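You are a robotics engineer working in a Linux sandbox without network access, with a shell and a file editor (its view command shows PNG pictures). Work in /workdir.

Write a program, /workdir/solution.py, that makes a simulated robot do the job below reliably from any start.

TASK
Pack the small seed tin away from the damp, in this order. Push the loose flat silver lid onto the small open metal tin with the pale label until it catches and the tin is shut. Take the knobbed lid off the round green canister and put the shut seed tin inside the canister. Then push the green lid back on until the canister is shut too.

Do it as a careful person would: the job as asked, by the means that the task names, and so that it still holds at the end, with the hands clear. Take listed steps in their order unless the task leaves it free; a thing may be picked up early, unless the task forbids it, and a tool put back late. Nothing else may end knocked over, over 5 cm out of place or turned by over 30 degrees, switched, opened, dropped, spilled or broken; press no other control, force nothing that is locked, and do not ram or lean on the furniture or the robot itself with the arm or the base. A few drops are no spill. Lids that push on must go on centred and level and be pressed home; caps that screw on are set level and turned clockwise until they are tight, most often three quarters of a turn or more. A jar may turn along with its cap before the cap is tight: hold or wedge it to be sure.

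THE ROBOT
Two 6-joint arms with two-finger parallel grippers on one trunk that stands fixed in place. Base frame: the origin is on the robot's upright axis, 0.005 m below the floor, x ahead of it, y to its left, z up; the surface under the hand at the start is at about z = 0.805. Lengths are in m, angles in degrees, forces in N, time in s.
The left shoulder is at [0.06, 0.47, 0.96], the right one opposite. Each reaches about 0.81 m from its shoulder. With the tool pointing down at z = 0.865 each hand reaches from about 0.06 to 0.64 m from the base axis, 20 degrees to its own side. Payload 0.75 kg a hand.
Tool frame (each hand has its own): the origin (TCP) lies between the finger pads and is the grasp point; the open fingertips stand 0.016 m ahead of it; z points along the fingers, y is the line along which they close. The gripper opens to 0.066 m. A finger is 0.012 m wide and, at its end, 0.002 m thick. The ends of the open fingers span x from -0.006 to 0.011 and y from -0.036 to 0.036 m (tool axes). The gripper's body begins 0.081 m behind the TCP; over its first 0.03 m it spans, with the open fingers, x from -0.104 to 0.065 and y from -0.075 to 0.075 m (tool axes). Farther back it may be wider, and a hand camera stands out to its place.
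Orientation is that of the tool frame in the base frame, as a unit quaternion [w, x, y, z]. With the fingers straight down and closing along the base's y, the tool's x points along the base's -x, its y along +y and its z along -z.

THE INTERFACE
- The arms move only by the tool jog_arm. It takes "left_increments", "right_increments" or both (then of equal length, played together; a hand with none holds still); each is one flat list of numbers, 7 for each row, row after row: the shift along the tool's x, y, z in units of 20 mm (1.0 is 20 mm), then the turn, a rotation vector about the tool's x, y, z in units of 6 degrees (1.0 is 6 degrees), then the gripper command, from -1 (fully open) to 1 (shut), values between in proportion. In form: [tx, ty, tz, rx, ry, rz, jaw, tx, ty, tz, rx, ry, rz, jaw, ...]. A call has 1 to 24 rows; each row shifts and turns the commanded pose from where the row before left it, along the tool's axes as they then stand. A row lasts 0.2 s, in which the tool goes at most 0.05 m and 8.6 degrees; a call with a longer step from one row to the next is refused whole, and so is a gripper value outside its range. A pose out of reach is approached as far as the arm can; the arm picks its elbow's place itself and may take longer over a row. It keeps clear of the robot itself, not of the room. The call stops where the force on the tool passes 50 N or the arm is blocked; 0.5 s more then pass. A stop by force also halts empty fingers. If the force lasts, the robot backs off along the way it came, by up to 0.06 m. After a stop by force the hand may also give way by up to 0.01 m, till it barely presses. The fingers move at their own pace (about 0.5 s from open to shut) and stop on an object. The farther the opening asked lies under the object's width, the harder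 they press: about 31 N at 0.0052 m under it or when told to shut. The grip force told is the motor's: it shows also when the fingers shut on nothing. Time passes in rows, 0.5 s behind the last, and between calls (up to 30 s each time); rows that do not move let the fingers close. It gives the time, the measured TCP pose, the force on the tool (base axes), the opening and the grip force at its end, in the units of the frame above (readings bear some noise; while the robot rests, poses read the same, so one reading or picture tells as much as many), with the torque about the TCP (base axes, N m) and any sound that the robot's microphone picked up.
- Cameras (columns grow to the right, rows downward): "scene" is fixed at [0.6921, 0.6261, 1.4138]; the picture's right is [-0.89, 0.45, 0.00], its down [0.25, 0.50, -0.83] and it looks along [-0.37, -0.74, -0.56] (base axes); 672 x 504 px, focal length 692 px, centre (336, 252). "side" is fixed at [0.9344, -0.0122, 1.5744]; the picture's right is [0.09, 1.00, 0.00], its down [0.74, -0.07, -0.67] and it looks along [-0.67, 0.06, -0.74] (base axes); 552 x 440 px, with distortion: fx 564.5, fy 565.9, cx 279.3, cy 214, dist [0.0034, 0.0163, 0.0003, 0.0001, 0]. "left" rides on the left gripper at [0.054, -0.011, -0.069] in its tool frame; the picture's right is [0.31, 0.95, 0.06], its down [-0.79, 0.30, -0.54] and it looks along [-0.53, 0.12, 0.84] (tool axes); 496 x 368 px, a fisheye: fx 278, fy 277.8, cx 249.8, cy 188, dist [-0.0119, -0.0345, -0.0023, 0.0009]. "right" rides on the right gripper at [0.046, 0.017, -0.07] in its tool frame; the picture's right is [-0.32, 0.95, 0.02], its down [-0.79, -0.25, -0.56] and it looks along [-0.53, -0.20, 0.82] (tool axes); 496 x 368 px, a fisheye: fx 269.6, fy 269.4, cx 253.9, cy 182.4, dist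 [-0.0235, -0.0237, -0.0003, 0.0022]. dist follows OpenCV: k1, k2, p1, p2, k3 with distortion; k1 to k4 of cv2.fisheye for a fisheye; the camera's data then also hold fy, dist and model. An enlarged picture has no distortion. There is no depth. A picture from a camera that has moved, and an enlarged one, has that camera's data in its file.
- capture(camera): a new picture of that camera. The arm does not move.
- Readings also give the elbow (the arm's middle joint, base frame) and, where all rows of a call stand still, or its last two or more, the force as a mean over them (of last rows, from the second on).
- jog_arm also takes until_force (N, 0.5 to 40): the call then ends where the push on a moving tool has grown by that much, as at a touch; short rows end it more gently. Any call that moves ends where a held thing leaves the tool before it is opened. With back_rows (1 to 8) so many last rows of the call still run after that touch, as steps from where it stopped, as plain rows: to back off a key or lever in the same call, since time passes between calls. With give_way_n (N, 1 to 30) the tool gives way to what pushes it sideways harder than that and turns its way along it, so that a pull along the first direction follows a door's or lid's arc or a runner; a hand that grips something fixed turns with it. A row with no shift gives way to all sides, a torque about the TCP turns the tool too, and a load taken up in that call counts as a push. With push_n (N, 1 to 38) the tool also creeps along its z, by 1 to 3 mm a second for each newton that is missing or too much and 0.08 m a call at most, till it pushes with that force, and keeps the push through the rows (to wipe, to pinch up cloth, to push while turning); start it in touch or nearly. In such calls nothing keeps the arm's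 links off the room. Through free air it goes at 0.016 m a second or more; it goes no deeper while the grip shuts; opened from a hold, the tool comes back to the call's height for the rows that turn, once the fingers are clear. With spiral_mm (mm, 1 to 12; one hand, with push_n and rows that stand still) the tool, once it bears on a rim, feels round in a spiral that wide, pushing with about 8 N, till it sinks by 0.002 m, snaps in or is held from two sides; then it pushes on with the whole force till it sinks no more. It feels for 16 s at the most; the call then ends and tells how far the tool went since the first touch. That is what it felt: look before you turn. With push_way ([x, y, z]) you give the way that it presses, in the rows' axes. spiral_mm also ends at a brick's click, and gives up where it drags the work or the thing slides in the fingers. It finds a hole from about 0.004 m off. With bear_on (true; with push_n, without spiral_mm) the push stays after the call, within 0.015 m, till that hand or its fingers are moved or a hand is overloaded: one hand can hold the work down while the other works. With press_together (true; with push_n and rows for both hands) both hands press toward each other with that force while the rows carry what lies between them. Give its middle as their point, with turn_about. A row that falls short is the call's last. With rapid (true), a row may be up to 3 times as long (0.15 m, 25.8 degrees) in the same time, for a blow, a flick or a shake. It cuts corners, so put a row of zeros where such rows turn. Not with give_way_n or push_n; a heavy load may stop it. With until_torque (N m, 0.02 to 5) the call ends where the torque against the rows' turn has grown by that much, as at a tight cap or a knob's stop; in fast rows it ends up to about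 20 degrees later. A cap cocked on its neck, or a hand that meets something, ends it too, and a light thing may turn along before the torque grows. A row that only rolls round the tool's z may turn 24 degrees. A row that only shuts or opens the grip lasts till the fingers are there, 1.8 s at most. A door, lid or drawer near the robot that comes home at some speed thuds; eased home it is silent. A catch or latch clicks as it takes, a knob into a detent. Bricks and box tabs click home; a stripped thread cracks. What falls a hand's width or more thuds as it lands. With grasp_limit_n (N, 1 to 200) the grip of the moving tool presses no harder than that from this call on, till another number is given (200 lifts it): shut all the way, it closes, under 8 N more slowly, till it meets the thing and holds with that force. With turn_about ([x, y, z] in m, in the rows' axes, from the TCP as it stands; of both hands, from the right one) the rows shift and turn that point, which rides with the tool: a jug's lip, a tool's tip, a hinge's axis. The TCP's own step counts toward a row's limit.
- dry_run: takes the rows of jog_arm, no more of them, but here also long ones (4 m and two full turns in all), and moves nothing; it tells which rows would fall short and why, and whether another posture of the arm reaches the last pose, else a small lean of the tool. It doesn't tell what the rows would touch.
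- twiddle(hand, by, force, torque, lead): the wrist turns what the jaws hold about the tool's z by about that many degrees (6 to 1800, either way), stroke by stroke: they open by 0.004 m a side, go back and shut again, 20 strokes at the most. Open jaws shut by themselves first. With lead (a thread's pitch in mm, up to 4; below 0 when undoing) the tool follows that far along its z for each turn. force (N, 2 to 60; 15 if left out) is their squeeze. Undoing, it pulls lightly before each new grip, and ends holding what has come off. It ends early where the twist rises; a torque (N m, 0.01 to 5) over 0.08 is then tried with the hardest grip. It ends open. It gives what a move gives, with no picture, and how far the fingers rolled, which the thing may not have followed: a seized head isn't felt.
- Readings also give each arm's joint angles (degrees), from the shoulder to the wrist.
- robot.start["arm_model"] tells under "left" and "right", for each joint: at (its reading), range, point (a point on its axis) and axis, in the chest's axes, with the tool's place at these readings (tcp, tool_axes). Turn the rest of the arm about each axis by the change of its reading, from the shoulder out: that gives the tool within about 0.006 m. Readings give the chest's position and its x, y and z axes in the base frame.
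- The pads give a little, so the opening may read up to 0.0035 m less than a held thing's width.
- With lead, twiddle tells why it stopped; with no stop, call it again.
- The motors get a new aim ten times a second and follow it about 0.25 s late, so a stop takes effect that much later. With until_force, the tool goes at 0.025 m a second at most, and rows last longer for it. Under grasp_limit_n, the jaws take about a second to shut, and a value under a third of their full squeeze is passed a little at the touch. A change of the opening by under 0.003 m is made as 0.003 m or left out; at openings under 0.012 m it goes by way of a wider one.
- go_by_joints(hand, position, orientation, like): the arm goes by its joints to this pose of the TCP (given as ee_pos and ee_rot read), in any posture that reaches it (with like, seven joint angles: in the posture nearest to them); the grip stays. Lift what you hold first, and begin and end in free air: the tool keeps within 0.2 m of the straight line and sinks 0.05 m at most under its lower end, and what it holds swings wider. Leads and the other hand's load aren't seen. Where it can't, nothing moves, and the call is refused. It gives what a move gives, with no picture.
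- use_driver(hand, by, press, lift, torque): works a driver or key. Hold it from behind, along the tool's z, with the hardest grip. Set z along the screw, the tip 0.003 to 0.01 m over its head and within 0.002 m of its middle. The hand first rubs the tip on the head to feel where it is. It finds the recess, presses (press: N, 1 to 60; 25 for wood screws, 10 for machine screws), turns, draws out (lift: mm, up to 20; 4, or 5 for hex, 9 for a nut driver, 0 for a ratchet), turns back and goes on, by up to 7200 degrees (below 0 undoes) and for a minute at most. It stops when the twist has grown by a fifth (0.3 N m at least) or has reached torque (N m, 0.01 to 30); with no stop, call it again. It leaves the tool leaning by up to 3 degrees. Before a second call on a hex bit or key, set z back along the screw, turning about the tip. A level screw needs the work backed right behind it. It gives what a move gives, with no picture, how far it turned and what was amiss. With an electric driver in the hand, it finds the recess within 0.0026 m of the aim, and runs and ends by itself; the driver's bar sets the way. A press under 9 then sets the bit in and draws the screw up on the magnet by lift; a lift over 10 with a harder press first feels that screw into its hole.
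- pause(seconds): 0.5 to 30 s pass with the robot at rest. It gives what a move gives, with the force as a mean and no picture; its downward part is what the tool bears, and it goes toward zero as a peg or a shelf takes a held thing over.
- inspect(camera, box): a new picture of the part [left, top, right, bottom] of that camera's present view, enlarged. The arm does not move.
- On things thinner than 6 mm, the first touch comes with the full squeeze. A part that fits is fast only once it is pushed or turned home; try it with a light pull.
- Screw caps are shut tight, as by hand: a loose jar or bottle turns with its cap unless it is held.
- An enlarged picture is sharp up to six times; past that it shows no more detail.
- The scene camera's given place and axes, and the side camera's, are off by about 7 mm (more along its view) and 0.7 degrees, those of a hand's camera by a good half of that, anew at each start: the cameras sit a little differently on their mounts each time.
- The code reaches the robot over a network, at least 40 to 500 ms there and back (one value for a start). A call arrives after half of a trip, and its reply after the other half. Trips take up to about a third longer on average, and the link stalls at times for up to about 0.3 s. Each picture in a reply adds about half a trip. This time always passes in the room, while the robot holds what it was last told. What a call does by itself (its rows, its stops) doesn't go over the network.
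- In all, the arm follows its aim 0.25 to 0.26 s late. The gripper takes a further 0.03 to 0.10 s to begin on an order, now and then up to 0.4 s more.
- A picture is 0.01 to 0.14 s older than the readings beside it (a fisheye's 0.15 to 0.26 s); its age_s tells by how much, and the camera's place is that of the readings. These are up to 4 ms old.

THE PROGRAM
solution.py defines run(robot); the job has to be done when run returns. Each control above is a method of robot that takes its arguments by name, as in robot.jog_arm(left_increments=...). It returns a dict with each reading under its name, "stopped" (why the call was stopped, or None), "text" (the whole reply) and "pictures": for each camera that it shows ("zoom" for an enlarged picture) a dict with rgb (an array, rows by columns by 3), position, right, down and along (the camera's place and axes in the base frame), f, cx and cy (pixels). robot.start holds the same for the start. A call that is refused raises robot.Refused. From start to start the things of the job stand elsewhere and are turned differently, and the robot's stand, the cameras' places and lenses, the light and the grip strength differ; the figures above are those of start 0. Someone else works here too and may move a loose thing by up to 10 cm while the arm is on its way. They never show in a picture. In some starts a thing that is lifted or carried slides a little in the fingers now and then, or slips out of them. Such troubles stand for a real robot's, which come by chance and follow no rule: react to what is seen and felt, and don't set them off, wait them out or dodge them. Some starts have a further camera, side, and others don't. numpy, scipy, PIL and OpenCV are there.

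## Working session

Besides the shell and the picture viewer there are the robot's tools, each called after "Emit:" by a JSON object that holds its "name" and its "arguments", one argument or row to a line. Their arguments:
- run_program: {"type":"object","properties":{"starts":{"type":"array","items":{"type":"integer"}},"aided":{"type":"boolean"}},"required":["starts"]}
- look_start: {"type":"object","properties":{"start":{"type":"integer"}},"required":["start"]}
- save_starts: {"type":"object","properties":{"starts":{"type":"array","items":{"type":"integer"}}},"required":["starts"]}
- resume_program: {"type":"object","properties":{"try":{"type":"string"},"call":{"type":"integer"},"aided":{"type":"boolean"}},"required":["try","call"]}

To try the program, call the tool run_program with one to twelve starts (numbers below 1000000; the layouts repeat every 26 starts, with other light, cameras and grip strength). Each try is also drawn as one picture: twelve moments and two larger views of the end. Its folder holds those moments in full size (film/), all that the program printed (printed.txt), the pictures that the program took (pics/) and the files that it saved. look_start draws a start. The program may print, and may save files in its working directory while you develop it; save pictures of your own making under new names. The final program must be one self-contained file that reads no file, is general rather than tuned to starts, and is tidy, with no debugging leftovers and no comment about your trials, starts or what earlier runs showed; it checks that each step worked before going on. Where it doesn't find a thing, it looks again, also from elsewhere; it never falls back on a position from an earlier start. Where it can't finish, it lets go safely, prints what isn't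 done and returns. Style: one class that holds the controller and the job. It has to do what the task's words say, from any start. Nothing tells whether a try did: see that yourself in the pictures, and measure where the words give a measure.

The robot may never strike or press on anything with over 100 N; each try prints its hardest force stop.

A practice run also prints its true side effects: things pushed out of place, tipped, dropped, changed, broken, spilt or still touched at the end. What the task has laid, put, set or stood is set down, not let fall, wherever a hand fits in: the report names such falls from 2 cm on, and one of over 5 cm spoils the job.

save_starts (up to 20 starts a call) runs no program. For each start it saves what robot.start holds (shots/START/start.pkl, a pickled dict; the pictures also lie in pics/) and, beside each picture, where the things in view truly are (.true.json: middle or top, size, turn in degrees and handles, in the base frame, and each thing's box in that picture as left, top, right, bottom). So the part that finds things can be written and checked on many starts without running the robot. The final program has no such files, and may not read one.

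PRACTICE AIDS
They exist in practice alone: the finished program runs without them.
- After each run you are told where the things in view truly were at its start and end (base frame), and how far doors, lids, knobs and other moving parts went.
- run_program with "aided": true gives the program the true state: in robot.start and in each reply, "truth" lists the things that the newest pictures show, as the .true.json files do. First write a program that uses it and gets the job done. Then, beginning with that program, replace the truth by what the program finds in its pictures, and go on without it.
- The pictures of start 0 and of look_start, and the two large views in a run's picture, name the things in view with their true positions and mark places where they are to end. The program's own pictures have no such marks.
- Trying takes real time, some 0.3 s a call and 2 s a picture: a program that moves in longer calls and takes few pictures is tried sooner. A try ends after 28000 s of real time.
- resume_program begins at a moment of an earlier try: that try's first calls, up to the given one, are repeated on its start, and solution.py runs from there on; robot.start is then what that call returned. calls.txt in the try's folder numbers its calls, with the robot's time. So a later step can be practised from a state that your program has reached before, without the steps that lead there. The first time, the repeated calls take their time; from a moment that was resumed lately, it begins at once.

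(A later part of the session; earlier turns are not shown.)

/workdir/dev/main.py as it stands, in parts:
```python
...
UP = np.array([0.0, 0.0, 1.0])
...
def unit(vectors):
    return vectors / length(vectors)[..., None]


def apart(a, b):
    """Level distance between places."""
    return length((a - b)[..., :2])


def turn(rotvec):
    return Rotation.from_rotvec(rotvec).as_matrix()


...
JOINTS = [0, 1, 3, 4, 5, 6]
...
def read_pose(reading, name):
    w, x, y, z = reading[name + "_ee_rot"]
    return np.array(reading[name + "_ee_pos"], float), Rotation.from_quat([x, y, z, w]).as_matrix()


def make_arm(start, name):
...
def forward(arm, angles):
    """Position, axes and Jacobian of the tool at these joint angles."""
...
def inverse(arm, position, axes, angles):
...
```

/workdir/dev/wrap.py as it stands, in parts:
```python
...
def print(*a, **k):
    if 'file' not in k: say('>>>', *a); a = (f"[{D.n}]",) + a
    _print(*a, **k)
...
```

```bash
cd /workdir && cat > dev/m1.py <<'E'
import pickle,numpy as np,sys,glob
sys.path.insert(0,'dev')
from main import *
np.set_printoptions(precision=3,suppress=True,linewidth=200)
def load(run, nominal=True):
    L=pickle.load(open(run+'/log.pkl','rb')); st=L[0][1]; out={}
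    for name in('left','right'):
        arm=make_arm(st,name); p,R=read_pose(st,name)
        if nominal: R=Rotation.from_quat([0,1,0,0]).as_matrix()
        def ang(r): return inverse(arm,*read_pose(r,name),np.radians(r[name+'_joint angles'])[JOINTS])
        q=ang(st); a=inverse(arm,p,R,q); rec=[dict(n=0,q=q,q0=q,aims=np.array([a]),p=p,R=R,w=.066,stopped=None,f=st[name+'_contact_force'],by='start')]
        for i,(k,r) in enumerate(L):
            if k=='jog_arm' and name+'_increments' in r['args']:
                aims=[]
                for row in np.reshape(r['args'][name+'_increments'],(-1,7)):
                    p=p+R@row[:3]*.02; R=R@turn(np.radians(row[3:6]*6)); a=inverse(arm,p,R,a); aims.append(a)
                q1=ang(r); by=[x['by'] for kk,x in L[i:i+6] if kk=='drive'][0]
                rec.append(dict(n=r['n'],q=q1,q0=q,aims=np.array(aims),p=p,R=R,w=r[name+'_grip_width'],stopped=r['stopped'],f=r[name+'_contact_force'],tq=r[name+'_ft_torque'],by=by)); q=q1
                if r['stopped']: break
        out[name]=(arm,rec)
    return out
if __name__=='__main__':
    import matplotlib; 
E
python3 -c "import matplotlib" ; python3 - <<'E'
import sys; sys.path.insert(0,'/workdir/dev')
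import os; os.chdir('/workdir')
from m1 import *
o=load('runs/017_start1')
for name in o:
    arm,rec=o[name]
    for r in rec[:45]:
        p=forward(arm,r['q'])[0]
        print(name[0],r['n'],r['by'],len(r['aims']),'dq',np.degrees(r['q']-r['q0']).round(1),'lead',np.degrees(r['aims'][-1]-r['q']).round(2),'r',round(float(apart(p,arm.shoulder)),3),'z',p[2].round(3), 'dp',((r['p']-p)*1000).round(1))
E
```

```text
l 0 start 1 dq [0. 0. 0. 0. 0. 0.] lead [-0.02 -0.39  0.49  0.04 -0.67 -0.02] r 0.373 z 1.085 dp [ 0. -0.  0.]
l 1 follow 13 dq [ -1.8 -15.9  18.   -0.4  -3.5 -21.9] lead [-0.19 -1.27  0.7   0.14 -0.84 -0.11] r 0.295 z 1.084 dp [-1.   1.9  2.8]
l 7 follow 24 dq [ -2.5  56.1 -71.9  -0.2  -0.1 -27.3] lead [-0.24 -1.17  2.53  0.3  -2.43 -0.4 ] r 0.59 z 1.044 dp [ 2.6 -0.5 -0.6]
l 8 follow 7 dq [  0.  -4.  26.   0. -22.  -0.] lead [-0.25 -2.16  0.79  0.3  -0.8  -0.38] r 0.594 z 0.948 dp [ 1.1  1.2 18.2]
l 10 follow 10 dq [ -0.3  11.3 -10.6   0.5   3.1  -0.3] lead [-0.14 -0.88 -0.02  0.14 -0.26 -0.18] r 0.614 z 0.891 dp [ 2.1 -0.7  9.8]
l 12 follow 24 dq [  1.1 -37.6  27.2  -1.   17.   14.5] lead [ 0.21 -1.94  1.06  0.03 -1.09  0.31] r 0.445 z 1.076 dp [-3.5  1.2  9.5]
l 13 follow 13 dq [  1.6 -25.9  30.3   0.5   0.3  13.1] lead [ 0.2  -1.23  0.74  0.14 -0.51  0.39] r 0.297 z 1.079 dp [-3.3  1.3  2.4]
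l 81 follow 24 dq [-25.   34.9 -23.4   0.8 -10.8 -27.7] lead [ 0.11  0.24  0.98  0.06 -1.07  0.01] r 0.467 z 0.969 dp [-0.9 -0.8 -7.1]
l 82 follow 3 dq [ 0.   0.5  2.3 -0.  -3.   0. ] lead [ 0.11  0.28  0.72  0.08 -0.73 -0.02] r 0.467 z 0.953 dp [-1.2 -0.7 -6. ]
l 84 follow 8 dq [  1.3   7.1 -11.7   0.1   6.5   0.2] lead [ 0.37  0.24 -0.11 -0.17 -0.57  0.25] r 0.494 z 0.954 dp [ 1.1 -3.3 -1.5]
l 86 follow 3 dq [-0.1 -0.2  2.5  0.3 -2.5 -0.2] lead [-0.   -2.14  0.54  0.07 -0.75 -0.18] r 0.492 z 0.942 dp [ 0.5 -0.5 15.6]
l 87 nudge 2 dq [-0.   0.1  0.   0.1 -0.2 -0. ] lead [ 0.03 -2.19  0.99  0.03 -1.31 -0.28] r 0.493 z 0.941 dp [ 0.5 -0.6 13.8]
l 88 nudge 2 dq [-0.  -0.   0.6  0.1 -0.7 -0.6] lead [ 0.07 -2.17  0.89 -0.08 -1.25  0.22] r 0.493 z 0.939 dp [ 0.8 -0.7 14.1]
l 89 nudge 2 dq [-0.  -0.   0.8 -0.1 -1.2  0.5] lead [ 0.1  -2.12  0.62 -0.05 -0.77  0.01] r 0.493 z 0.935 dp [ 0.3 -0.9 15.1]
l 90 nudge 2 dq [ 0.  -0.   0.6  0.  -0.6  0. ] lead [ 0.12 -2.09  0.52 -0.06 -0.73 -0.03] r 0.493 z 0.932 dp [ 0.5 -1.1 15.3]
l 91 nudge 2 dq [ 0.   0.1 -0.  -0.  -0.2  0. ] lead [ 0.13 -2.18  1.01 -0.05 -1.22 -0.07] r 0.493 z 0.931 dp [ 0.1 -1.1 13.6]
l 92 nudge 2 dq [ 0.  -0.1  0.4 -0.  -0.4  0. ] lead [ 0.14 -2.08  1.07 -0.02 -1.31 -0.12] r 0.493 z 0.93 dp [ 0.  -1.3 12.4]
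l 93 nudge 2 dq [ 0.   0.   0.7 -0.  -0.9 -0.4] lead [ 0.15 -2.1   0.77  0.03 -0.96  0.19] r 0.493 z 0.926 dp [ 0.2 -1.6 14.2]
l 94 follow 2 dq [-0.   0.   0.5  0.  -0.4 -0. ] lead [ 0.16 -1.22  0.09 -0.01 -0.34  0.21] r 0.492 z 0.924 dp [ 0.8 -1.8 10. ]
l 95 set_fingers 3 dq [ 0.  -0.4  0.   0.2  0.2 -0. ] lead [ 0.15 -0.78  0.07 -0.2  -0.5   0.24] r 0.492 z 0.927 dp [ 1.4 -1.3  6.3]
l 96 follow 9 dq [ 0.  -0.2 -5.  -0.1  6.3  0. ] lead [ 0.12 -2.36  0.1  -0.04 -0.75  0.44] r 0.491 z 0.954 dp [ 1.5 -1.6 19.8]
l 97 follow 21 dq [17.8 13.1 -5.1 -0.  -8.5  0.3] lead [ 0.13  0.44 -0.09  0.15 -0.31 -0.12] r 0.533 z 0.863 dp [-0.6 -1.8 -3.6]
l 99 nudge 2 dq [ 0.   0.3  0.1  0.  -0.3 -0. ] lead [ 0.08  0.3   0.04 -0.06 -0.56 -0.02] r 0.533 z 0.86 dp [ 0.6 -1.2 -3. ]
l 100 nudge 2 dq [ 0.   0.3 -0.1 -0.2 -0.3 -0. ] lead [ 0.01  0.23  0.4  -0.11 -0.85  0.11] r 0.534 z 0.858 dp [ 0.6 -0.1 -4.2]
l 101 nudge 2 dq [-0.   0.2  0.   0.  -0.2 -0. ] lead [-0.02  0.07  0.82 -0.18 -1.18  0.27] r 0.534 z 0.856 dp [ 0.5  0.7 -4.8]
l 102 nudge 2 dq [-0.  -0.   0.7 -0.2 -0.7  0.2] lead [-0.01  0.11  0.63 -0.11 -1.01  0.21] r 0.533 z 0.853 dp [ 0.4  0.3 -4.2]
l 103 nudge 2 dq [-0.  -0.1  0.6 -0.  -0.9  0.2] lead [ 0.05  0.66  0.21 -0.05 -0.55  0.03] r 0.533 z 0.85 dp [-0.5  0.1 -7.2]
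l 104 nudge 2 dq [-0.   0.  -0.   0.   0.   0.1] lead [ 0.11  0.94  0.19 -0.01 -0.67 -0.17] r 0.533 z 0.85 dp [-1.  -0.4 -9.7]
l 105 nudge 2 dq [0. 0. 0. 0. 0. 0.] lead [ 0.17  1.23  0.15  0.03 -0.79 -0.33] r 0.533 z 0.85 dp [ -1.5  -0.9 -12.2]
l 106 follow 2 dq [ 0. -0.  0.  0. -0.  0.] lead [ 0.16  0.85 -0.01  0.03 -0.38 -0.13] r 0.533 z 0.85 dp [-1.3 -1.  -7.9]
l 107 set_fingers 3 dq [-0.   0.   0.1 -0.1  0.2  0.1] lead [ 0.18  0.8  -0.1   0.17 -0.54 -0.19] r 0.532 z 0.849 dp [-0.9 -2.2 -7. ]
l 108 follow 9 dq [-0.  -1.2 -3.2  0.   5.1 -0. ] lead [ 0.16 -2.31 -0.26  0.01 -0.29  0.31] r 0.532 z 0.877 dp [ 2.8 -4.5 22.9]
l 109 follow 21 dq [-17.5 -17.7  13.5   0.3   3.5  -0.3] lead [-0.14 -2.18  0.99  0.1  -1.01 -0.09] r 0.471 z 0.964 dp [-0.7  1.1 12.8]
l 111 follow 16 dq [  0.6 -11.6  27.6  -0.8 -43.8   0.7] lead [ 0.1   0.57  0.73 -0.26 -1.4   0.27] r 0.486 z 0.937 dp [ 0.  -0.3 -7.2]
l 113 follow 24 dq [ 24.6  26.4 -48.2   0.2  19.3  -0.3] lead [ 0.15 -0.12  0.44  0.24 -1.04 -0.09] r 0.633 z 0.968 dp [-0.7 -2.8  0.1]
l 114 follow 1 dq [0. 0. 0. 0. 0. 0.] lead [ 0.15 -0.12  0.44  0.24 -1.04 -0.09] r 0.633 z 0.968 dp [-0.7 -2.8  0.1]
l 116 follow 12 dq [ 0.1 12.3 -9.8  0.6  0.9 -0.1] lead [ 0.19  0.05  0.4   0.07 -0.98  0.15] r 0.659 z 0.895 dp [-0.8 -2.7 -1.7]
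l 118 follow 3 dq [-0.1 -0.7  3.3  0.3 -2.6  0.2] lead [-0.1  -2.57  0.49  0.19 -1.2   0.12] r 0.655 z 0.885 dp [ 3.5 -3.1 28.1]
l 119 nudge 2 dq [ 0.  -0.1  0.7  0.2 -1.3 -0. ] lead [-0.07 -2.47  0.46 -0.02 -1.08  0.04] r 0.657 z 0.884 dp [ 3.5 -2.6 27.1]
l 120 nudge 2 dq [-0.  -0.1  0.3  0.  -0.2 -0.1] lead [-0.04 -2.42  0.71 -0.22 -1.49  0.06] r 0.656 z 0.883 dp [ 3.8 -2.7 25.4]
l 121 nudge 2 dq [ 0.  -0.   0.3 -0.6 -0.9  0.2] lead [-0.04 -2.37  0.89  0.27 -1.2  -0.18] r 0.658 z 0.883 dp [ 1.8 -2.4 23.2]
l 122 nudge 2 dq [-0.  -0.1  1.   0.1 -0.7 -0. ] lead [ 0.   -2.31  0.27  0.41 -0.52 -0.19] r 0.657 z 0.878 dp [ 1.3 -3.3 25.6]
l 123 nudge 2 dq [ 0.   0.1 -0.   0.3 -0.1 -0.1] lead [ 0.05  0.24  0.28  0.28 -0.78 -0.11] r 0.657 z 0.876 dp [-0.4 -1.6 -3.4]
l 124 nudge 2 dq [-0.   0.   0.2 -0.1 -0.4  0.1] lead [ 0.07  0.32  0.13  0.36 -0.53 -0.28] r 0.657 z 0.875 dp [-0.9 -1.6 -3.6]
l 125 follow 2 dq [-0.  -0.   0.4  0.2 -0.3 -0.1] lead [ 0.09  0.33 -0.24  0.01 -0.23  0.01] r 0.656 z 0.873 dp [-0.  -1.6 -1.8]
r 0 start 1 dq [0. 0. 0. 0. 0. 0.] lead [ 0.01 -1.31  2.3  -0.04 -1.91  0.11] r 0.494 z 1.082 dp [0. 0. 0.]
r 2 follow 20 dq [-15.2 -46.9  63.7   0.  -18.9 -34.9] lead [ 0.28 -1.18  1.6  -0.18 -1.8   0.23] r 0.294 z 1.086 dp [-1.5 -0.4 -2.3]
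r 18 follow 24 dq [ -6.7  41.8 -30.5  -0.2  -9.  -27.6] lead [ 0.06  0.34  1.03 -0.19 -1.56  0.29] r 0.49 z 0.956 dp [ 0.9  0.5 -8.3]
r 19 follow 2 dq [ 0.   0.   0.8 -0.  -0.9  0. ] lead [ 0.04  0.44  0.84 -0.15 -1.36  0.26] r 0.49 z 0.951 dp [ 0.9  0.5 -8.1]
r 21 follow 13 dq [  6.   10.  -15.5  -0.6 -10.8   0.7] lead [ 0.24  0.4   0.02 -0.29 -1.51  0.06] r 0.586 z 0.949 dp [ 2.2  4.7 -2.8]
r 23 follow 10 dq [  3.1  12.1 -14.   -1.2   3.3   3.1] lead [ 0.25 -2.4   1.27 -0.37 -1.71  0.28] r 0.618 z 0.905 dp [ 1.   3.5 19.8]
r 25 follow 12 dq [ -2.3 -17.2  37.1  -1.5 -37.5  -0.7] lead [-0.08 -1.64  0.24 -0.22 -1.29  0.26] r 0.601 z 0.901 dp [ 3.6  2.3 18.1]
r 27 follow 11 dq [ -0.6  12.3 -25.3   2.9  29.3  -2.1] lead [-0.02  0.8  -1.03 -0.28 -0.13  0.28] r 0.607 z 0.893 dp [ 3.3  1.9 -2.1]
r 29 follow 17 dq [ -0.    1.1 -15.8   0.   15.6  -0.1] lead [ 0.12  0.01  0.47 -0.24 -1.08  0.14] r 0.607 z 0.964 dp [ 1.3  2.  -2. ]
r 30 follow 19 dq [ -6.2 -17.7  54.9  -1.  -38.3   0.9] lead [ 0.15  1.05 -0.27 -0.49 -0.83  0.48] r 0.511 z 0.849 dp [ 1.6  1.7 -7.1]
r 32 follow 5 dq [ 0.7  1.3 -1.6  0.4  2.5  0.4] lead [ 0.28  0.91 -0.79 -0.51 -0.53  0.51] r 0.51 z 0.844 dp [ 2.7  4.  -3.4]
r 33 nudge 2 dq [ 0.   0.3 -0.2 -0.1 -0.4  0.1] lead [ 0.1   0.95 -0.67 -0.55 -1.39  0.44] r 0.511 z 0.842 dp [ 5.4  4.2 -3.7]
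r 34 nudge 2 dq [-0.   0.3  0.2 -0.  -1.2 -0.1] lead [-0.05  0.92 -0.06 -0.6  -0.77  0.56] r 0.514 z 0.84 dp [ 1.9 -0.7 -7.3]
r 35 nudge 2 dq [-0.   0.1  0.1 -0.2  0.   0.4] lead [-0.17  0.95 -0.01 -0.42 -0.75  0.26] r 0.513 z 0.838 dp [ 2.1 -1.6 -7.8]
r 36 nudge 2 dq [-0.2  0.4  0.   0.1  0.1 -0.3] lead [-0.11  0.82  0.07 -0.51 -1.34  0.44] r 0.511 z 0.834 dp [ 3.1 -0.1 -6.6]
r 37 nudge 2 dq [ 0.   0.1  0.2 -0.1 -0.8  0.2] lead [-0.12  0.96  0.06 -0.39 -1.16  0.25] r 0.513 z 0.833 dp [ 2.3 -0.5 -7.9]
r 38 nudge 2 dq [-0.   0.2  0.1  0.1 -0.5 -0.3] lead [-0.06  1.01  0.04 -0.45 -0.89  0.44] r 0.513 z 0.831 dp [ 1.4 -0.9 -8.5]
r 39 nudge 2 dq [ 0.   0.2  0.  -0.   0.   0.1] lead [-0.05  0.92  0.07 -0.4  -0.71  0.4 ] r 0.512 z 0.829 dp [ 0.7 -1.1 -7.9]
r 40 follow 2 dq [ 0.  0. -0. -0.  0.  0.] lead [ 0.19  0.91  0.05 -0.4  -0.71  0.39] r 0.512 z 0.829 dp [-0.5  0.6 -7.8]
r 41 set_fingers 3 dq [-0.  -0.   0.1  0.1  0.1  0.1] lead [ 0.22  0.95 -0.03 -0.45 -0.77  0.34] r 0.512 z 0.829 dp [-0.1  1.1 -7.7]
r 42 follow 6 dq [ 0.  -1.2 -0.8 -0.1  3.1  0.2] lead [ 0.16 -1.4  -0.54 -0.15 -0.92 -0.  ] r 0.509 z 0.841 dp [ 6.   6.8 16.2]
r 43 follow 19 dq [  8.7  18.3 -48.   -0.7  27.1   1.5] lead [ 0.17  0.39 -0.15 -0.25 -0.9   0.19] r 0.619 z 0.916 dp [ 1.3  3.1 -2.4]
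r 46 follow 10 dq [ -2.7 -17.   38.1   0.2 -37.8  -1.7] lead [-0.11 -1.61  0.52 -0.32 -1.5   0.26] r 0.595 z 0.902 dp [ 3.5  1.2 16.1]
r 47 follow 7 dq [-0.2  1.3 -0.2  0.2 -0.7  0.1] lead [-0.05  0.69 -0.36 -0.45 -1.08  0.06] r 0.597 z 0.892 dp [ 3.8  2.1 -2.8]
r 48 follow 24 dq [ -0.2  17.2 -33.9   0.8  33.3  -1.5] lead [-0.08  0.38 -0.12 -0.18 -0.85  0.09] r 0.62 z 0.88 dp [ 3.   1.  -2.6]
r 49 nudge 2 dq [-0.1  0.1  0.   0.2 -0.1 -0.3] lead [-0.1   0.33  0.26 -0.31 -0.81  0.39] r 0.62 z 0.879 dp [ 2.3 -0.5 -4.4]
r 50 nudge 2 dq [-0.   0.  -0.   0.1  0.1 -0. ] lead [-0.11  0.31  0.72 -0.42 -0.95  0.57] r 0.62 z 0.879 dp [ 1.8 -1.8 -6.9]
r 51 nudge 2 dq [-0.  -0.2  0.5 -0.  -0.3  0. ] lead [-0.12  0.55  0.67 -0.47 -0.71  0.72] r 0.62 z 0.879 dp [ 1.3 -2.7 -9.3]
r 52 nudge 2 dq [-0.  -0.3  0.7  0.  -0.6 -0. ] lead [-0.13  0.89  0.43 -0.54 -0.44  0.93] r 0.619 z 0.879 dp [  1.2  -3.3 -11.8]
r 53 nudge 2 dq [-0.  -0.4  0.8 -0.  -0.8  0.6] lead [-0.13  1.27  0.08 -0.6  -0.27  0.48] r 0.62 z 0.879 dp [  1.5  -3.3 -13.9]
r 55 follow 2 dq [ 0.   0.2 -0.5 -0.2  0.7  0.1] lead [-0.    0.58  0.29 -0.18 -1.35  0.27] r 0.619 z 0.879 dp [ 2.2  1.4 -6.7]
r 56 set_fingers 3 dq [-0.   0.   0.2  0.2 -0.2 -0.1] lead [ 0.02  0.54  0.04 -0.35 -1.12  0.33] r 0.618 z 0.877 dp [ 2.6  1.4 -5. ]
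r 57 follow 8 dq [-0.   0.  -4.3 -0.1  4.9  0.1] lead [ 0.03 -1.9   0.07 -0.13 -0.99 -0.  ] r 0.618 z 0.899 dp [ 3.3  3.4 21. ]
r 58 follow 7 dq [ 0.3 -0.1 -0.7 -0.3 -0.4 -0.4] lead [ 0.11 -1.48  0.52 -0.29 -1.16  0.01] r 0.622 z 0.905 dp [ 2.   2.6 14.1]
r 60 follow 2 dq [-0.  -0.1 -0.1  0.1  0.1 -0. ] lead [ 0.14 -1.    0.36 -0.36 -1.15  0.21] r 0.622 z 0.907 dp [2.1 2.8 9.8]
r 61 set_fingers 3 dq [ 0.   0.2 -0.4 -0.2  0.4  0.1] lead [ 0.11 -1.16  0.8  -0.13 -1.53  0.15] r 0.623 z 0.907 dp [1.7 3.  9.1]
r 62 nudge 2 dq [-0.   0.5 -0.7  0.4  0.9 -0.1] lead [-0.06  0.56 -0.54 -0.36 -0.69  0.04] r 0.621 z 0.906 dp [ 3.9  1.4 -2.1]
r 63 nudge 2 dq [-0.2  1.1 -1.8 -0.1  1.2 -0.3] lead [-0.1  -0.02  0.58 -0.4  -1.42  0.16] r 0.623 z 0.903 dp [ 3.7  0.4 -2. ]
r 64 nudge 2 dq [-0.   0.1  1.6  0.  -1.3 -0. ] lead [-0.13  0.39 -0.81 -0.48 -0.17  0.21] r 0.621 z 0.893 dp [4.2 0.1 0.9]
r 65 nudge 2 dq [-0.   0.1  0.3 -0.1 -0.4  0. ] lead [-0.12  0.46 -0.31 -0.45 -0.83  0.23] r 0.621 z 0.89 dp [ 4.3  0.5 -2.3]
r 66 nudge 2 dq [ 0.  -0.   0.2 -0.1 -0.7  0.1] lead [-0.16  0.61 -0.14 -0.34 -0.61  0.16] r 0.623 z 0.89 dp [ 3.3 -0.6 -5.2]
r 67 nudge 2 dq [-0.  -0.   0.1  0.1 -0.2 -0. ] lead [-0.16  0.73  0.07 -0.33 -0.72  0.17] r 0.623 z 0.89 dp [ 2.9 -1.  -7.7]
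r 68 nudge 2 dq [-0.  -0.1  0.2  0.  -0.3  0.1] lead [-0.15  0.89  0.13 -0.36 -0.35  0.09] r 0.624 z 0.89 dp [  1.7  -2.2 -10.1]
r 69 nudge 2 dq [ 0.   0.2 -0.3 -0.   0.4  0. ] lead [-0.14  0.84  0.65 -0.36 -0.58 -0.01] r 0.623 z 0.89 dp [  0.9  -3.  -12.6]
r 70 press_home 3 dq [-0.  -0.1  0.2  0.  -0.1 -0. ] lead [ 0.17  1.76  0.06 -0.17 -0.06  0.25] r 0.623 z 0.89 dp [ -2.7  -0.9 -19.5]Traceback (most recent call last):
  File "<string>", line 1, in <module>
    import matplotlib
ModuleNotFoundError: No module named 'matplotlib'
```

```bash
cd /workdir && cat > dev/m2.py <<'E'
import sys; sys.path.insert(0,'/workdir/dev')
from m1 import *
def joints_xyz(arm,angles):
    rotation, shift, axes, points = np.eye(3), np.zeros(3), [], []
    for axis, point, step in zip(arm.joint_axes, arm.points, turn(arm.joint_axes * (angles - arm.at)[:, None])):
        axes.append(rotation @ axis); points.append(rotation @ point + shift)
        shift, rotation = shift + rotation @ (point - step @ point), rotation @ step
    return np.array(points+[rotation@arm.tcp+shift]),np.array(axes)
rows=[]; starts=[]
runs=sorted(glob.glob('/workdir/runs/017_*'))
for ri,run in enumerate(runs):
    for ai,(name,(arm,rec)) in enumerate(load(run).items()):
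        starts.append((run,name,rec[0],arm))
        for k,r in enumerate(rec):
            if r['by']!='follow' or r['stopped'] or len(r['aims'])==24: continue
            prev=rec[k-1]
            A=r['aims']; q0=r['q0']
            if len(prev['aims'])==24: A=np.vstack([prev['aims'],A]); q0=prev['q0']; a0=rec[k-2]['aims'][-1]
            else: a0=prev['aims'][-1]
            D=np.diff(np.vstack([a0,A]),axis=0); run_=np.zeros(6)
            for d in D: run_=np.where(d*run_<-1e-9,0,run_)+d
            P,X=joints_xyz(arm,r['q']); J=forward(arm,r['q'])[2]
            rows.append(dict(id=2*ri+ai,run=run_,lead=A[-1]-r['q'],P=P,X=X,J=J,q=r['q'],n=r['n'],w=r['w'],f=np.r_[r['f'],r['tq']]))
pickle.dump((rows,starts),open('/workdir/dev/leads.pkl','wb'))
print(len(rows))
for run,name,r,arm in starts:
    print(run[-8:],name,np.degrees(r['aims'][-1]-r['q']).round(2),r['f'],r['p'],np.degrees(r['q']).round(1))
E
python3 dev/m2.py
```

```text
465
7_start0 left [ 0.02 -0.6   0.82 -0.05 -1.04  0.13] [0.0, 0.2, -0.1] [0.265 0.119 1.081] [59.7 10.2 72.9  0.1 97.7 59.6]
7_start0 right [-0.02 -0.64  0.94  0.05 -1.06 -0.01] [0.6, -0.7, -0.6] [ 0.271 -0.105  1.116] [ 60.   15.   59.2  -0.  106.6  59.9]
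7_start1 left [-0.02 -0.39  0.49  0.04 -0.67 -0.02] [-0.2, 0.6, -0.2] [0.302 0.186 1.085] [49.6  3.3 81.3  0.  96.  49.5]
7_start1 right [ 0.01 -1.31  2.3  -0.04 -1.91  0.11] [0.2, -0.7, 0.1] [ 0.289 -0.032  1.082] [ 62.4  33.8  35.5   0.1 111.6  62.3]
_start19 left [ 0.03 -0.7   1.06 -0.06 -1.19  0.13] [0.6, 0.4, 0.3] [0.279 0.079 1.078] [ 60.6  19.5  60.    0.1 101.4  60.5]
_start19 right [ 0.03 -0.45  0.59 -0.06 -0.78  0.02] [1.0, 0.3, 0.0] [ 0.31  -0.173  1.08 ] [49.9  6.3 78.4  0.1 96.  49.9]
7_start2 left [ 0.07 -0.71  1.03 -0.16 -1.21  0.04] [0.5, -0.1, 0.3] [0.274 0.095 1.086] [ 60.2  15.9  63.9   0.2 101.1  60.2]
7_start2 right [-0.03 -1.3   1.57  0.06 -2.22 -0.03] [-0.4, -0.5, 0.4] [ 0.33  -0.715  1.053] [-42.1   2.3  88.6  -0.1  91.1 -42.1]
_start25 left [-0.06 -0.77  1.25  0.14 -1.19 -0.01] [-0.6, 0.9, -0.5] [0.283 0.069 1.111] [ 61.   24.7  45.2  -0.1 110.9  60.9]
_start25 right [-0.04 -0.48  0.67  0.09 -0.8  -0.14] [0.4, -0.5, -0.7] [ 0.266 -0.117  1.111] [ 59.8  11.7  65.   -0.1 103.9  59.9]
7_start5 left [-0.02 -0.58  0.81  0.05 -1.   -0.02] [1.0, -0.9, 0.4] [0.269 0.109 1.079] [60.  12.3 70.4 -0.  98.1 59.9]
7_start5 right [-0.1  -1.37  1.66  0.18 -2.32 -0.09] [-0.4, -0.1, 0.4] [ 0.326 -0.721  1.065] [-43.2   2.4  86.2  -0.2  93.4 -43.3]
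7_start6 left [-0.05 -0.47  0.62  0.1  -0.81  0.07] [-0.7, -0.3, -0.8] [0.314 0.164 1.071] [50.3  8.  77.9 -0.1 94.8 50.1]
7_start6 right [-0.01 -0.4   0.58  0.03 -0.69 -0.01] [-0.2, 0.9, 1.0] [ 0.275 -0.093  1.071] [60.3 15.6 67.2  0.  97.7 60.3]
7_start9 left [ 0.03 -0.49  0.74 -0.08 -0.82  0.13] [-0.7, 0.6, 1.2] [0.279 0.079 1.082] [ 60.7  19.5  59.3   0.1 101.8  60.6]
7_start9 right [ 0.05 -0.55  0.79 -0.11 -0.96  0.03] [-0.5, 0.6, -0.8] [ 0.271 -0.105  1.081] [60.  13.4 68.5  0.2 98.9 59.9]
```

```bash
cd /workdir && cat > dev/m3.py <<'E'
import sys; sys.path.insert(0,'/workdir/dev')
from m1 import *
rows,starts=pickle.load(open('/workdir/dev/leads.pkl','rb'))
def arm_of(r,j,k): # moment arm about joint j of a downward force at point k
    return float(np.cross(r['P'][k]-r['P'][j],-UP)@r['X'][j])
def feats(r,j):
    if j==1: return [1,arm_of(r,1,2),arm_of(r,1,4),arm_of(r,1,6)-arm_of(r,1,4)]
    if j==2: return [1,arm_of(r,2,4)-.28,arm_of(r,2,6)-arm_of(r,2,4)]
    if j==4: return [1,arm_of(r,4,6)]
    return [1]
nf=[len(feats(rows[0],j)) for j in range(6)]; off=np.r_[0,np.cumsum(2*np.array(nf))]; N=off[-1]+3*16
A=[];b=[];tag=[]
for r in rows:
    Ji=np.linalg.inv(r['J'])
    for j in range(6):
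        if abs(r['run'][j])<(.07 if j==1 else .04): continue
        a=np.zeros(N); s=int(r['run'][j]>0); a[off[j]+s*nf[j]:off[j]+(s+1)*nf[j]]=feats(r,j)
        a[off[-1]+3*r['id']:off[-1]+3*r['id']+3]=-np.degrees(Ji[j,:3])/1000
        A.append(a); b.append(np.degrees(r['lead'][j])); tag.append((j,s,r['id'],r['n']))
A=np.array(A);b=np.array(b);tag=np.array(tag); w=np.ones(len(b))
for _ in range(10):
    x=np.linalg.lstsq(A*w[:,None],b*w,rcond=None)[0]; e=b-A@x; w=1/np.sqrt(1+(e/.15)**2)
for j in range(6):
    for s in (0,1):
        m=(tag[:,0]==j)&(tag[:,1]==s); print(j,'-+'[s],x[off[j]+s*nf[j]:off[j]+(s+1)*nf[j]],'n',m.sum(),'rms',e[m].std().round(2),'mad',(1.48*np.median(abs(e[m]))).round(2), 'per id',np.array([np.median(e[m&(tag[:,2]==i)]) if (m&(tag[:,2]==i)).sum()>3 else np.nan for i in range(16)]).round(2))
for i,(run,name,r,arm) in enumerate(starts):
    d=x[off[-1]+3*i:off[-1]+3*i+3]; J=forward(arm,r['q'])[2]
    print(run[-8:],name,(tag[:,2]==i).sum(),d.round(1),np.degrees(r['aims'][-1]-r['q']+np.linalg.inv(J)[:,:3]@d/1000).round(2))
E
python3 dev/m3.py
```

```text
0 - [-0.129] n 65 rms 0.13 mad 0.11 per id [  nan   nan  0.03   nan  0.03  0.09   nan -0.19   nan   nan   nan -0.02  0.02 -0.     nan   nan]
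0 + [0.156] n 58 rms 0.14 mad 0.1 per id [  nan   nan -0.03   nan -0.03   nan  0.11   nan   nan   nan  0.03   nan -0.01   nan -0.05   nan]
1 - [-0.325 -3.046 -2.984 -0.867] n 98 rms 0.21 mad 0.16 per id [  nan  0.02 -0.07  0.05  0.14  0.04 -0.01 -0.05 -0.36  0.02  0.08 -0.21 -0.03  0.07  0.14  0.05]
1 + [ 1.235  2.487 -3.397 -0.763] n 98 rms 0.23 mad 0.22 per id [  nan  0.01  0.11 -0.08  0.    0.    0.14 -0.12  0.    0.11 -0.29 -0.24  0.06  0.09  0.04 -0.04]
2 - [-0.659  9.615  1.558] n 120 rms 0.39 mad 0.31 per id [  nan  0.06  0.02 -0.03  0.04 -0.   -0.36 -0.05 -0.29  0.05  0.03 -0.21 -0.14  0.21  0.15 -0.19]
2 + [ 0.174 -1.844  0.782] n 184 rms 0.36 mad 0.26 per id [-0.06  0.01 -0.02  0.17  0.03  0.07 -0.   -0.    0.18 -0.01  0.01 -0.12  0.08 -0.05  0.03 -0.11]
3 - [-0.333] n 12 rms 0.32 mad 0.13 per id [  nan   nan   nan   nan   nan   nan   nan   nan   nan   nan   nan   nan   nan   nan -0.02   nan]
3 + [-0.098] n 15 rms 0.63 mad 0.29 per id [  nan   nan   nan   nan   nan   nan   nan   nan   nan   nan   nan -0.86   nan   nan   nan   nan]
4 - [-0.224 -3.571] n 175 rms 0.29 mad 0.28 per id [ 0.04  0.06 -0.02 -0.05  0.07 -0.02 -0.01  0.03 -0.02 -0.01  0.11 -0.18 -0.07  0.15  0.    0.01]
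4 + [ 0.032 -2.035] n 136 rms 0.28 mad 0.25 per id [  nan  0.02  0.02  0.18  0.01  0.   -0.02 -0.07 -0.02  0.02 -0.1  -0.13 -0.07  0.06  0.02  0.03]
5 - [-0.067] n 55 rms 0.34 mad 0.21 per id [  nan   nan  0.03   nan   nan   nan   nan   nan   nan   nan -0.01  0.39   nan   nan  0.36  0.  ]
5 + [0.266] n 53 rms 0.23 mad 0.2 per id [  nan   nan -0.07   nan  0.15   nan   nan   nan   nan -0.03  0.14 -0.09  0.22   nan -0.03   nan]
7_start0 left 19 [ 0.9 -0.5  5. ] [-0.05 -0.28 -0.58 -0.05  0.03  0.06]
7_start0 right 54 [-0.5 -0.5  4.7] [ 0.01 -0.49 -0.22  0.05 -0.05  0.02]
7_start1 left 123 [-0.   0.3  3.9] [-0.04 -0.36 -0.3   0.04  0.09 -0.04]
7_start1 right 45 [-0.1 -2.2  7.6] [-0.1  -0.93  0.08 -0.04 -0.08  0.01]
_start19 left 89 [-0.6  0.4  5.2] [ 0.07 -0.61 -0.1  -0.06 -0.12  0.18]
_start19 right 54 [-0.2 -0.3  3.9] [ 0.02 -0.44 -0.16 -0.06 -0.04  0.02]
7_start2 left 73 [0.  0.2 6.1] [ 0.05 -0.49 -0.46 -0.16  0.08  0.03]
7_start2 right 70 [ 2.7 -2.5 10.5] [-0.05 -0.63 -1.27  0.06 -0.06 -0.05]
_start25 left 56 [-0.2  1.3  5.3] [-0.12 -0.55 -0.18  0.14  0.02 -0.07]
_start25 right 72 [-0.4 -0.6  4.5] [-0.03 -0.4  -0.31  0.09  0.11 -0.13]
7_start5 left 86 [-0.6  0.6  4.7] [ 0.01 -0.62 -0.04  0.05 -0.1   0.01]
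7_start5 right 75 [ 1.9 -0.8 10.2] [ 0.01 -0.95 -0.82  0.18 -0.26  0.01]
7_start6 left 72 [0.1 0.7 4. ] [-0.12 -0.51 -0.1   0.1  -0.06 -0.  ]
7_start6 right 43 [-0.1 -0.4  3.7] [-0.03 -0.39 -0.15  0.03  0.03 -0.02]
7_start9 left 94 [0.3 0.6 3.3] [-0.04 -0.42 -0.01 -0.08 -0.14  0.06]
7_start9 right 44 [ 0.2 -0.4  5.7] [ 0.   -0.43 -0.49 -0.11  0.19 -0.01]
```

```bash
cd /workdir && for r in runs/016_* runs/017_*; do echo "== $r"; grep -B6 HOOK $r/trace.txt | grep -v "^--" | cut -c1-200 | sed 's/lower \([^ ]*\) .* \([^ ]*\) \([0-9]*\)$/lower \1 .. \2 \3/' ; done
```

```text
== runs/016_start17
[35 79s]    follow r 10 [-2.1,0.8,-7.3]
[36 81s]    follow r 6 [-0.5,0.7,-1.6]
[37 87s]    follow r 23 [-0.1,0.6,-2.1]
[40 91s]   !! snap None
[46 98s]  lower 0.5,1.4,-0.6|0 .. 0.3,0.4,-2.4|14 10
[47 98s]  load silver lid  grip at [1.4,-0.2,9.5] up [-2.4  0.6] s0.69 w0.0575 rel [0.0,0.0,48.0] tilts 1 0
[47 98s]  HOOK True
[154 294s]    follow l 13 [-0.9,-2.3,-0.1]
[155 297s]    follow l 6 [-0.1,0.7,-1.3]
[156 302s]    follow l 23 [-1.5,0.5,0.3]
[160 307s]   !! snap None
[162 310s]  lower -0.8,-0.2,6.3|0 .. 0.3,-1.0,-3.1|18 7
[163 310s]  load green lid  grip at [2.8,0.4,7.1] up [-2.2 -0.3] s0.77 w0.0193 rel [-1.0,0.0,75.0] tilts 1 0
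[163 310s]  HOOK True
== runs/016_start3
[58 122s]  peek 0.45 [-2.0,1.0,0.0] 
[59 126s]    follow r 8 [-3.6,0.8,-8.7]
[60 128s]    follow r 6 [-1.8,-0.8,-4.0]
[61 133s]    follow r 23 [-0.4,-0.6,-2.0]
[65 138s]  lower 0.3,0.2,-0.5|0 .. 1.1,1.0,-1.9|14 5
[66 138s]  load silver lid  grip at [1.0,0.4,11.8] up [-20.1   2.4] s0.88 w0.0577 rel [0.0,0.0,48.0] tilts 2 0
[66 138s]  HOOK True
[184 338s]    follow l 12 [-0.4,0.3,-1.2]
[185 340s]    follow l 6 [-0.7,1.0,-1.0]
[186 346s]    follow l 23 [0.4,0.4,-0.8]
[191 351s]   !! snap None
[192 352s]  lower 1.1,-0.3,5.2|0 .. 0.0,-1.5,-3.5|14 7
[193 352s]  load green lid  grip at [1.7,0.4,7.6] up [-0.3  0.5] s0.97 w0.0192 rel [0.0,-1.0,75.0] tilts 2 1
[193 352s]  HOOK True
== runs/017_start0
[63 136s]  peek 0.53 [-2.0,0.0,0.0] 
[64 141s]    follow r 9 [0.0,0.1,0.5]
[65 143s]    follow r 6 [-2.2,-0.4,-2.9]
[66 149s]    follow r 23 [1.4,1.7,4.9]
[71 156s]  lower 2.0,2.5,6.4|0 .. 0.9,0.4,2.4|17 6
[72 156s]  load silver lid  grip at [3.0,-0.1,7.0] up [2.7 1.5] s0.66 w0.0582 rel [-4.0,-4.0,45.0] tilts 17 0
[72 156s]  HOOK True
== runs/017_start1
[45 102s]  peek 0.66 [0.0,0.0,0.0] 
[46 106s]    follow r 9 [-1.9,1.5,-6.2]
[47 108s]    follow r 6 [-0.7,1.2,-2.0]
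[48 113s]    follow r 23 [-0.2,1.2,-2.2]
[53 119s]  lower 0.5,1.9,-0.7|0 .. 0.7,1.1,-1.6|11 6
[54 119s]  load silver lid  grip at [3.0,-0.0,8.2] up [-13.   0.] s0.90 w0.0576 rel [0.0,0.0,49.0] tilts 0 0
[54 119s]  HOOK True
[172 323s]  peek 0.64 [-1.0,-7.0,0.0] 
[173 327s]    follow l 12 [-0.7,0.1,0.4]
[174 330s]    follow l 6 [0.1,0.5,0.3]
[175 335s]    follow l 23 [-0.7,0.5,3.7]
[177 337s]  lower 0.2,0.1,9.7|0 .. 0.4,-0.1,9.3|16 3
[178 337s]  load green lid  grip at [2.3,0.2,7.5] up [-0.7  0.4] s0.94 w0.0192 rel [-3.0,-7.0,85.0] tilts 3 0
[178 337s]  HOOK False
[182 343s]  peek 0.55 [0.0,-2.0,0.0] 
[183 347s]    follow l 13 [-0.9,-1.5,-1.0]
[184 350s]    follow l 6 [-0.3,0.8,-2.2]
[185 355s]    follow l 23 [-0.0,0.5,2.4]
[187 357s]  lower 0.9,0.1,8.4|0 .. 0.7,0.1,8.2|14 3
[188 357s]  load green lid  grip at [2.3,0.2,7.5] up [-0.3  0.3] s0.96 w0.0192 rel [-2.0,-3.0,84.0] tilts 3 0
[188 357s]  HOOK False
[192 363s]  peek 0.64 [0.0,-6.0,0.0] 
[193 367s]    follow l 12 [0.5,0.7,0.0]
[194 369s]    follow l 6 [-1.8,-0.6,-2.6]
[195 375s]    follow l 23 [-0.3,-0.8,-2.7]
[201 382s]  lower 0.6,-1.2,3.3|0 .. 0.1,-0.8,-2.5|17 7
[202 382s]  load green lid  grip at [2.4,0.4,7.5] up [-0.3  0.7] s0.94 w0.0186 rel [0.0,-1.0,74.0] tilts 2 0
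[202 382s]  HOOK True
== runs/017_start19
[63 118s]    follow r 9 [-1.6,-0.9,-6.0]
[64 121s]    follow r 6 [-0.2,-0.7,-2.4]
[65 126s]    follow r 23 [0.2,-0.4,-3.4]
[66 127s]   !! snap None
[69 130s]  lower 0.8,0.4,-1.9|0 .. 1.2,0.4,-3.4|12 5
[70 130s]  load silver lid  grip at [1.4,-0.3,6.8] up [-0.6 -1.4] s0.84 w0.0578 rel [0.0,0.0,48.0] tilts 0 0
[70 130s]  HOOK True
[163 299s]    follow l 13 [-0.6,-1.4,-1.7]
[164 301s]    follow l 6 [0.1,0.6,0.5]
[165 307s]    follow l 23 [-0.9,-0.9,-1.7]
[169 311s]   !! snap None
[172 314s]  lower -0.2,-1.6,4.3|0 .. -0.1,-0.7,-3.6|17 8
[173 314s]  load green lid  grip at [3.0,0.8,6.7] up [-2.9  0.8] s0.90 w0.0187 rel [0.0,0.0,76.0] tilts 1 0
[173 314s]  HOOK True
== runs/017_start2
[81 158s]  peek 0.53 [2.0,-1.0,0.0] 
[82 162s]    follow r 10 [-1.0,-2.5,-0.7]
[83 164s]    follow r 6 [-0.9,-1.0,1.5]
[84 170s]    follow r 23 [0.8,0.3,-0.6]
[91 177s]  lower 1.4,1.1,0.9|0 .. 0.0,0.2,-4.0|13 8
[92 177s]  load silver lid  grip at [2.4,-0.2,7.9] up [-5.4 -1.1] s0.81 w0.0581 rel [0.0,0.0,48.0] tilts 3 0
[92 177s]  HOOK True
[209 365s]    follow l 12 [-0.5,0.3,0.7]
[210 367s]    follow l 6 [1.1,0.9,1.1]
[211 373s]    follow l 23 [0.0,0.3,-0.8]
[215 377s]   !! snap None
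[218 380s]  lower 0.7,-0.5,5.2|0 .. 0.5,-0.4,-1.1|21 8
[219 380s]  load green lid  grip at [3.1,0.5,7.2] up [-2.7  0.1] s0.72 w0.0191 rel [1.0,-2.0,76.0] tilts 2 2
[219 380s]  HOOK True
== runs/017_start25
[80 142s]  peek 0.57 [2.0,0.0,0.0] 
[81 146s]    follow r 9 [-1.6,0.7,-3.1]
[82 148s]    follow r 6 [-0.4,1.2,-0.2]
[83 153s]    follow r 23 [-1.3,0.0,-1.9]
[90 160s]  lower -0.7,0.8,-0.4|0 .. 1.4,1.2,-7.2|9 8
[91 160s]  load silver lid  grip at [1.0,-0.0,1.6] up [-4.2 -1.1] s0.82 w0.0585 rel [1.0,0.0,49.0] tilts 1 0
[91 160s]  HOOK True
== runs/017_start5
[74 128s]  peek 0.36 [-3.0,0.0,0.0] 
[75 132s]    follow r 10 [0.1,-0.8,-1.3]
[76 134s]    follow r 6 [2.3,-0.2,3.7]
[77 139s]    follow r 23 [2.0,-1.2,0.7]
[83 145s]  lower 2.7,-0.4,2.2|0 .. 0.7,0.8,-0.9|13 7
[84 145s]  load silver lid  grip at [-4.6,-0.3,15.7] up [-25.8   2.3] s0.84 w0.0578 rel [0.0,0.0,49.0] tilts 0 0
[84 145s]  HOOK True
[198 339s]    follow l 13 [0.4,-0.4,-1.5]
[199 341s]    follow l 6 [-1.1,0.2,-1.5]
[200 346s]    follow l 23 [-0.5,-0.3,-1.1]
[205 351s]   !! snap None
[207 353s]  lower 0.3,-1.0,4.9|0 .. 0.3,-0.7,-3.3|16 8
[208 353s]  load green lid  grip at [3.0,0.3,7.3] up [-9.5  0.6] s0.75 w0.0194 rel [0.0,0.0,75.0] tilts 1 0
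[208 353s]  HOOK True
== runs/017_start6
[45 97s]    follow r 9 [-2.2,0.5,-6.8]
[46 99s]    follow r 6 [-0.2,0.8,1.0]
[47 104s]    follow r 23 [-0.3,-0.1,-1.6]
[50 107s]   !! snap None
[52 109s]  lower 0.4,0.7,-0.1|0 .. 1.2,0.8,-4.1|12 6
[53 109s]  load silver lid  grip at [3.1,-0.2,5.8] up [-2.3 -0.7] s0.85 w0.0575 rel [0.0,0.0,48.0] tilts 0 0
[53 109s]  HOOK True
[142 266s]    follow l 13 [-0.8,-0.2,-2.7]
[143 268s]    follow l 6 [-0.8,0.3,-1.5]
[144 273s]    follow l 23 [-1.0,0.2,-2.7]
[147 276s]   !! snap None
[150 279s]  lower -0.1,-0.3,3.3|0 .. 0.8,-0.1,-4.0|11 7
[151 279s]  load green lid  grip at [1.3,0.5,7.5] up [-0.6  0.9] s0.91 w0.0193 rel [0.0,0.0,76.0] tilts 0 0
[151 279s]  HOOK True
== runs/017_start9
[32 65s]    follow r 9 [0.1,-0.4,-5.1]
[33 67s]    follow r 6 [0.2,1.4,0.2]
[34 72s]    follow r 23 [-0.7,-0.3,-1.9]
[36 74s]   !! snap None
[38 76s]  lower -0.0,0.4,-0.4|0 .. 0.4,1.2,-2.1|18 5
[39 76s]  load silver lid  grip at [3.4,-0.3,6.7] up [-4.9 -0.9] s0.78 w0.0587 rel [0.0,0.0,48.0] tilts 1 0
[39 76s]  HOOK True
[130 228s]    follow l 12 [1.2,0.8,-4.6]
[131 230s]    follow l 6 [-0.1,-0.0,1.7]
[132 235s]    follow l 23 [0.4,1.1,-2.7]
[135 238s]   !! snap None
[137 240s]  lower 1.2,0.4,3.3|0 .. 1.3,-0.1,-0.5|3 6
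[138 240s]  load green lid  grip at [1.9,0.1,9.7] up [-34.1  -0.2] s0.69 w0.02 rel [0.0,0.0,76.0] tilts 0 0
[138 240s]  HOOK True
```

```bash
cd /workdir && cat > dev/m4.py <<'E'
import sys; sys.path.insert(0,'/workdir/dev')
from m1 import *
rows,starts=pickle.load(open('/workdir/dev/leads.pkl','rb'))
def arm_of(r,j,k): return float(np.cross(r['P'][k]-r['P'][j],-UP)@r['X'][j])
def go(feats,show=True):
    nf=[len(feats(rows[0],j)) for j in range(6)]; off=np.r_[0,np.cumsum(2*np.array(nf))]; N=off[-1]+3*16
    A=[];b=[];tag=[]
    for k,r in enumerate(rows):
        Ji=np.linalg.inv(r['J'])
        for j in range(6):
            if abs(r['run'][j])<(.06 if j==1 else .03): continue
            a=np.zeros(N); s=int(r['run'][j]>0); a[off[j]+s*nf[j]:off[j]+(s+1)*nf[j]]=feats(r,j)
            a[off[-1]+3*r['id']:off[-1]+3*r['id']+3]=-np.degrees(Ji[j,:3])/1000
            A.append(a); b.append(np.degrees(r['lead'][j])); tag.append((j,s,r['id'],k))
    A=np.array(A);b=np.array(b);tag=np.array(tag); w=np.ones(len(b))
    for _ in range(10):
        x=np.linalg.lstsq(A*w[:,None],b*w,rcond=None)[0]; e=b-A@x; w=1/np.sqrt(1+(e/.15)**2)
    for j in range(6):
        print(j,*[f"{'-+'[s]} {x[off[j]+s*nf[j]:off[j]+(s+1)*nf[j]].round(2)} mad {(1.48*np.median(abs(e[(tag[:,0]==j)&(tag[:,1]==s)]))):.2f}" for s in (0,1)])
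    E=[];Q=[]
    for k,r in enumerate(rows):
        m=tag[:,3]==k; d=np.zeros(6); d[tag[m,0]]=e[m]
        if {1,2,4}<=set(tag[m,0]):
            v=r['J'][:3]@np.radians(d)*1000; o=unit((r['P'][6]-r['P'][1])*[1,1,0]); E.append([v@o,v[2]]); Q.append(d[[1,2,4]])
    print('radial,z rms',np.std(E,0),len(E),'max',np.abs(E).max(0)); print(np.corrcoef(np.array(Q).T))
go(lambda r,j:[1,arm_of(r,j,6)] if j in(1,2,4) else [1])
go(lambda r,j:[1,arm_of(r,j,4)] if j in(1,) else [1,arm_of(r,j,6)] if j==4 else [1])
go(lambda r,j:[1,arm_of(r,j,4),arm_of(r,j,2)] if j in(1,) else [1,arm_of(r,j,6)] if j==4 else [1])
go(lambda r,j:[1,np.sin(r['q'][1])] if j in(1,) else [1,arm_of(r,j,6)] if j==4 else [1])
E
python3 dev/m4.py
```

```text
0 - [-0.17] mad 0.11 + [0.12] mad 0.12
1 - [ 0.36 -5.2 ] mad 0.21 + [ 1.11 -1.94] mad 0.20
2 - [-1.31  2.23] mad 0.35 + [-0.56  2.01] mad 0.29
3 - [-0.31] mad 0.17 + [-0.] mad 0.27
4 - [-0.15 -3.75] mad 0.25 + [ 0.13 -2.33] mad 0.27
5 - [-0.11] mad 0.21 + [0.21] mad 0.19
radial,z rms [0.846 1.931] 189 max [3.328 7.385]
[[ 1.    -0.519  0.536]
 [-0.519  1.    -0.811]
 [ 0.536 -0.811  1.   ]]
0 - [-0.14] mad 0.11 + [0.15] mad 0.12
1 - [ 0.57 -6.05] mad 0.16 + [ 0.83 -1.5 ] mad 0.18
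2 - [-0.56] mad 0.32 + [0.14] mad 0.27
3 - [-0.32] mad 0.15 + [-0.] mad 0.26
4 - [-0.21 -3.42] mad 0.26 + [ 0.06 -2.18] mad 0.26
5 - [-0.08] mad 0.20 + [0.25] mad 0.19
radial,z rms [0.867 1.743] 189 max [3.699 5.793]
[[ 1.    -0.538  0.532]
 [-0.538  1.    -0.787]
 [ 0.532 -0.787  1.   ]]
0 - [-0.14] mad 0.11 + [0.15] mad 0.12
1 - [-0.23 -3.32 -2.67] mad 0.16 + [ 1.   -2.24  0.94] mad 0.19
2 - [-0.57] mad 0.32 + [0.13] mad 0.28
3 - [-0.32] mad 0.15 + [-0.] mad 0.26
4 - [-0.2  -3.43] mad 0.26 + [ 0.08 -2.16] mad 0.27
5 - [-0.08] mad 0.21 + [0.25] mad 0.20
radial,z rms [0.865 1.726] 189 max [3.633 6.017]
[[ 1.    -0.539  0.529]
 [-0.539  1.    -0.79 ]
 [ 0.529 -0.79   1.   ]]
0 - [-0.13] mad 0.11 + [0.16] mad 0.12
1 - [-1.55 -1.68] mad 0.16 + [ 0.32 -0.46] mad 0.20
2 - [-0.6] mad 0.33 + [0.11] mad 0.27
3 - [-0.32] mad 0.15 + [-0.] mad 0.26
4 - [-0.17 -3.39] mad 0.26 + [ 0.1  -2.02] mad 0.26
5 - [-0.07] mad 0.21 + [0.26] mad 0.19
radial,z rms [0.861 1.75 ] 189 max [3.395 6.352]
[[ 1.    -0.529  0.533]
 [-0.529  1.    -0.792]
 [ 0.533 -0.792  1.   ]]
```

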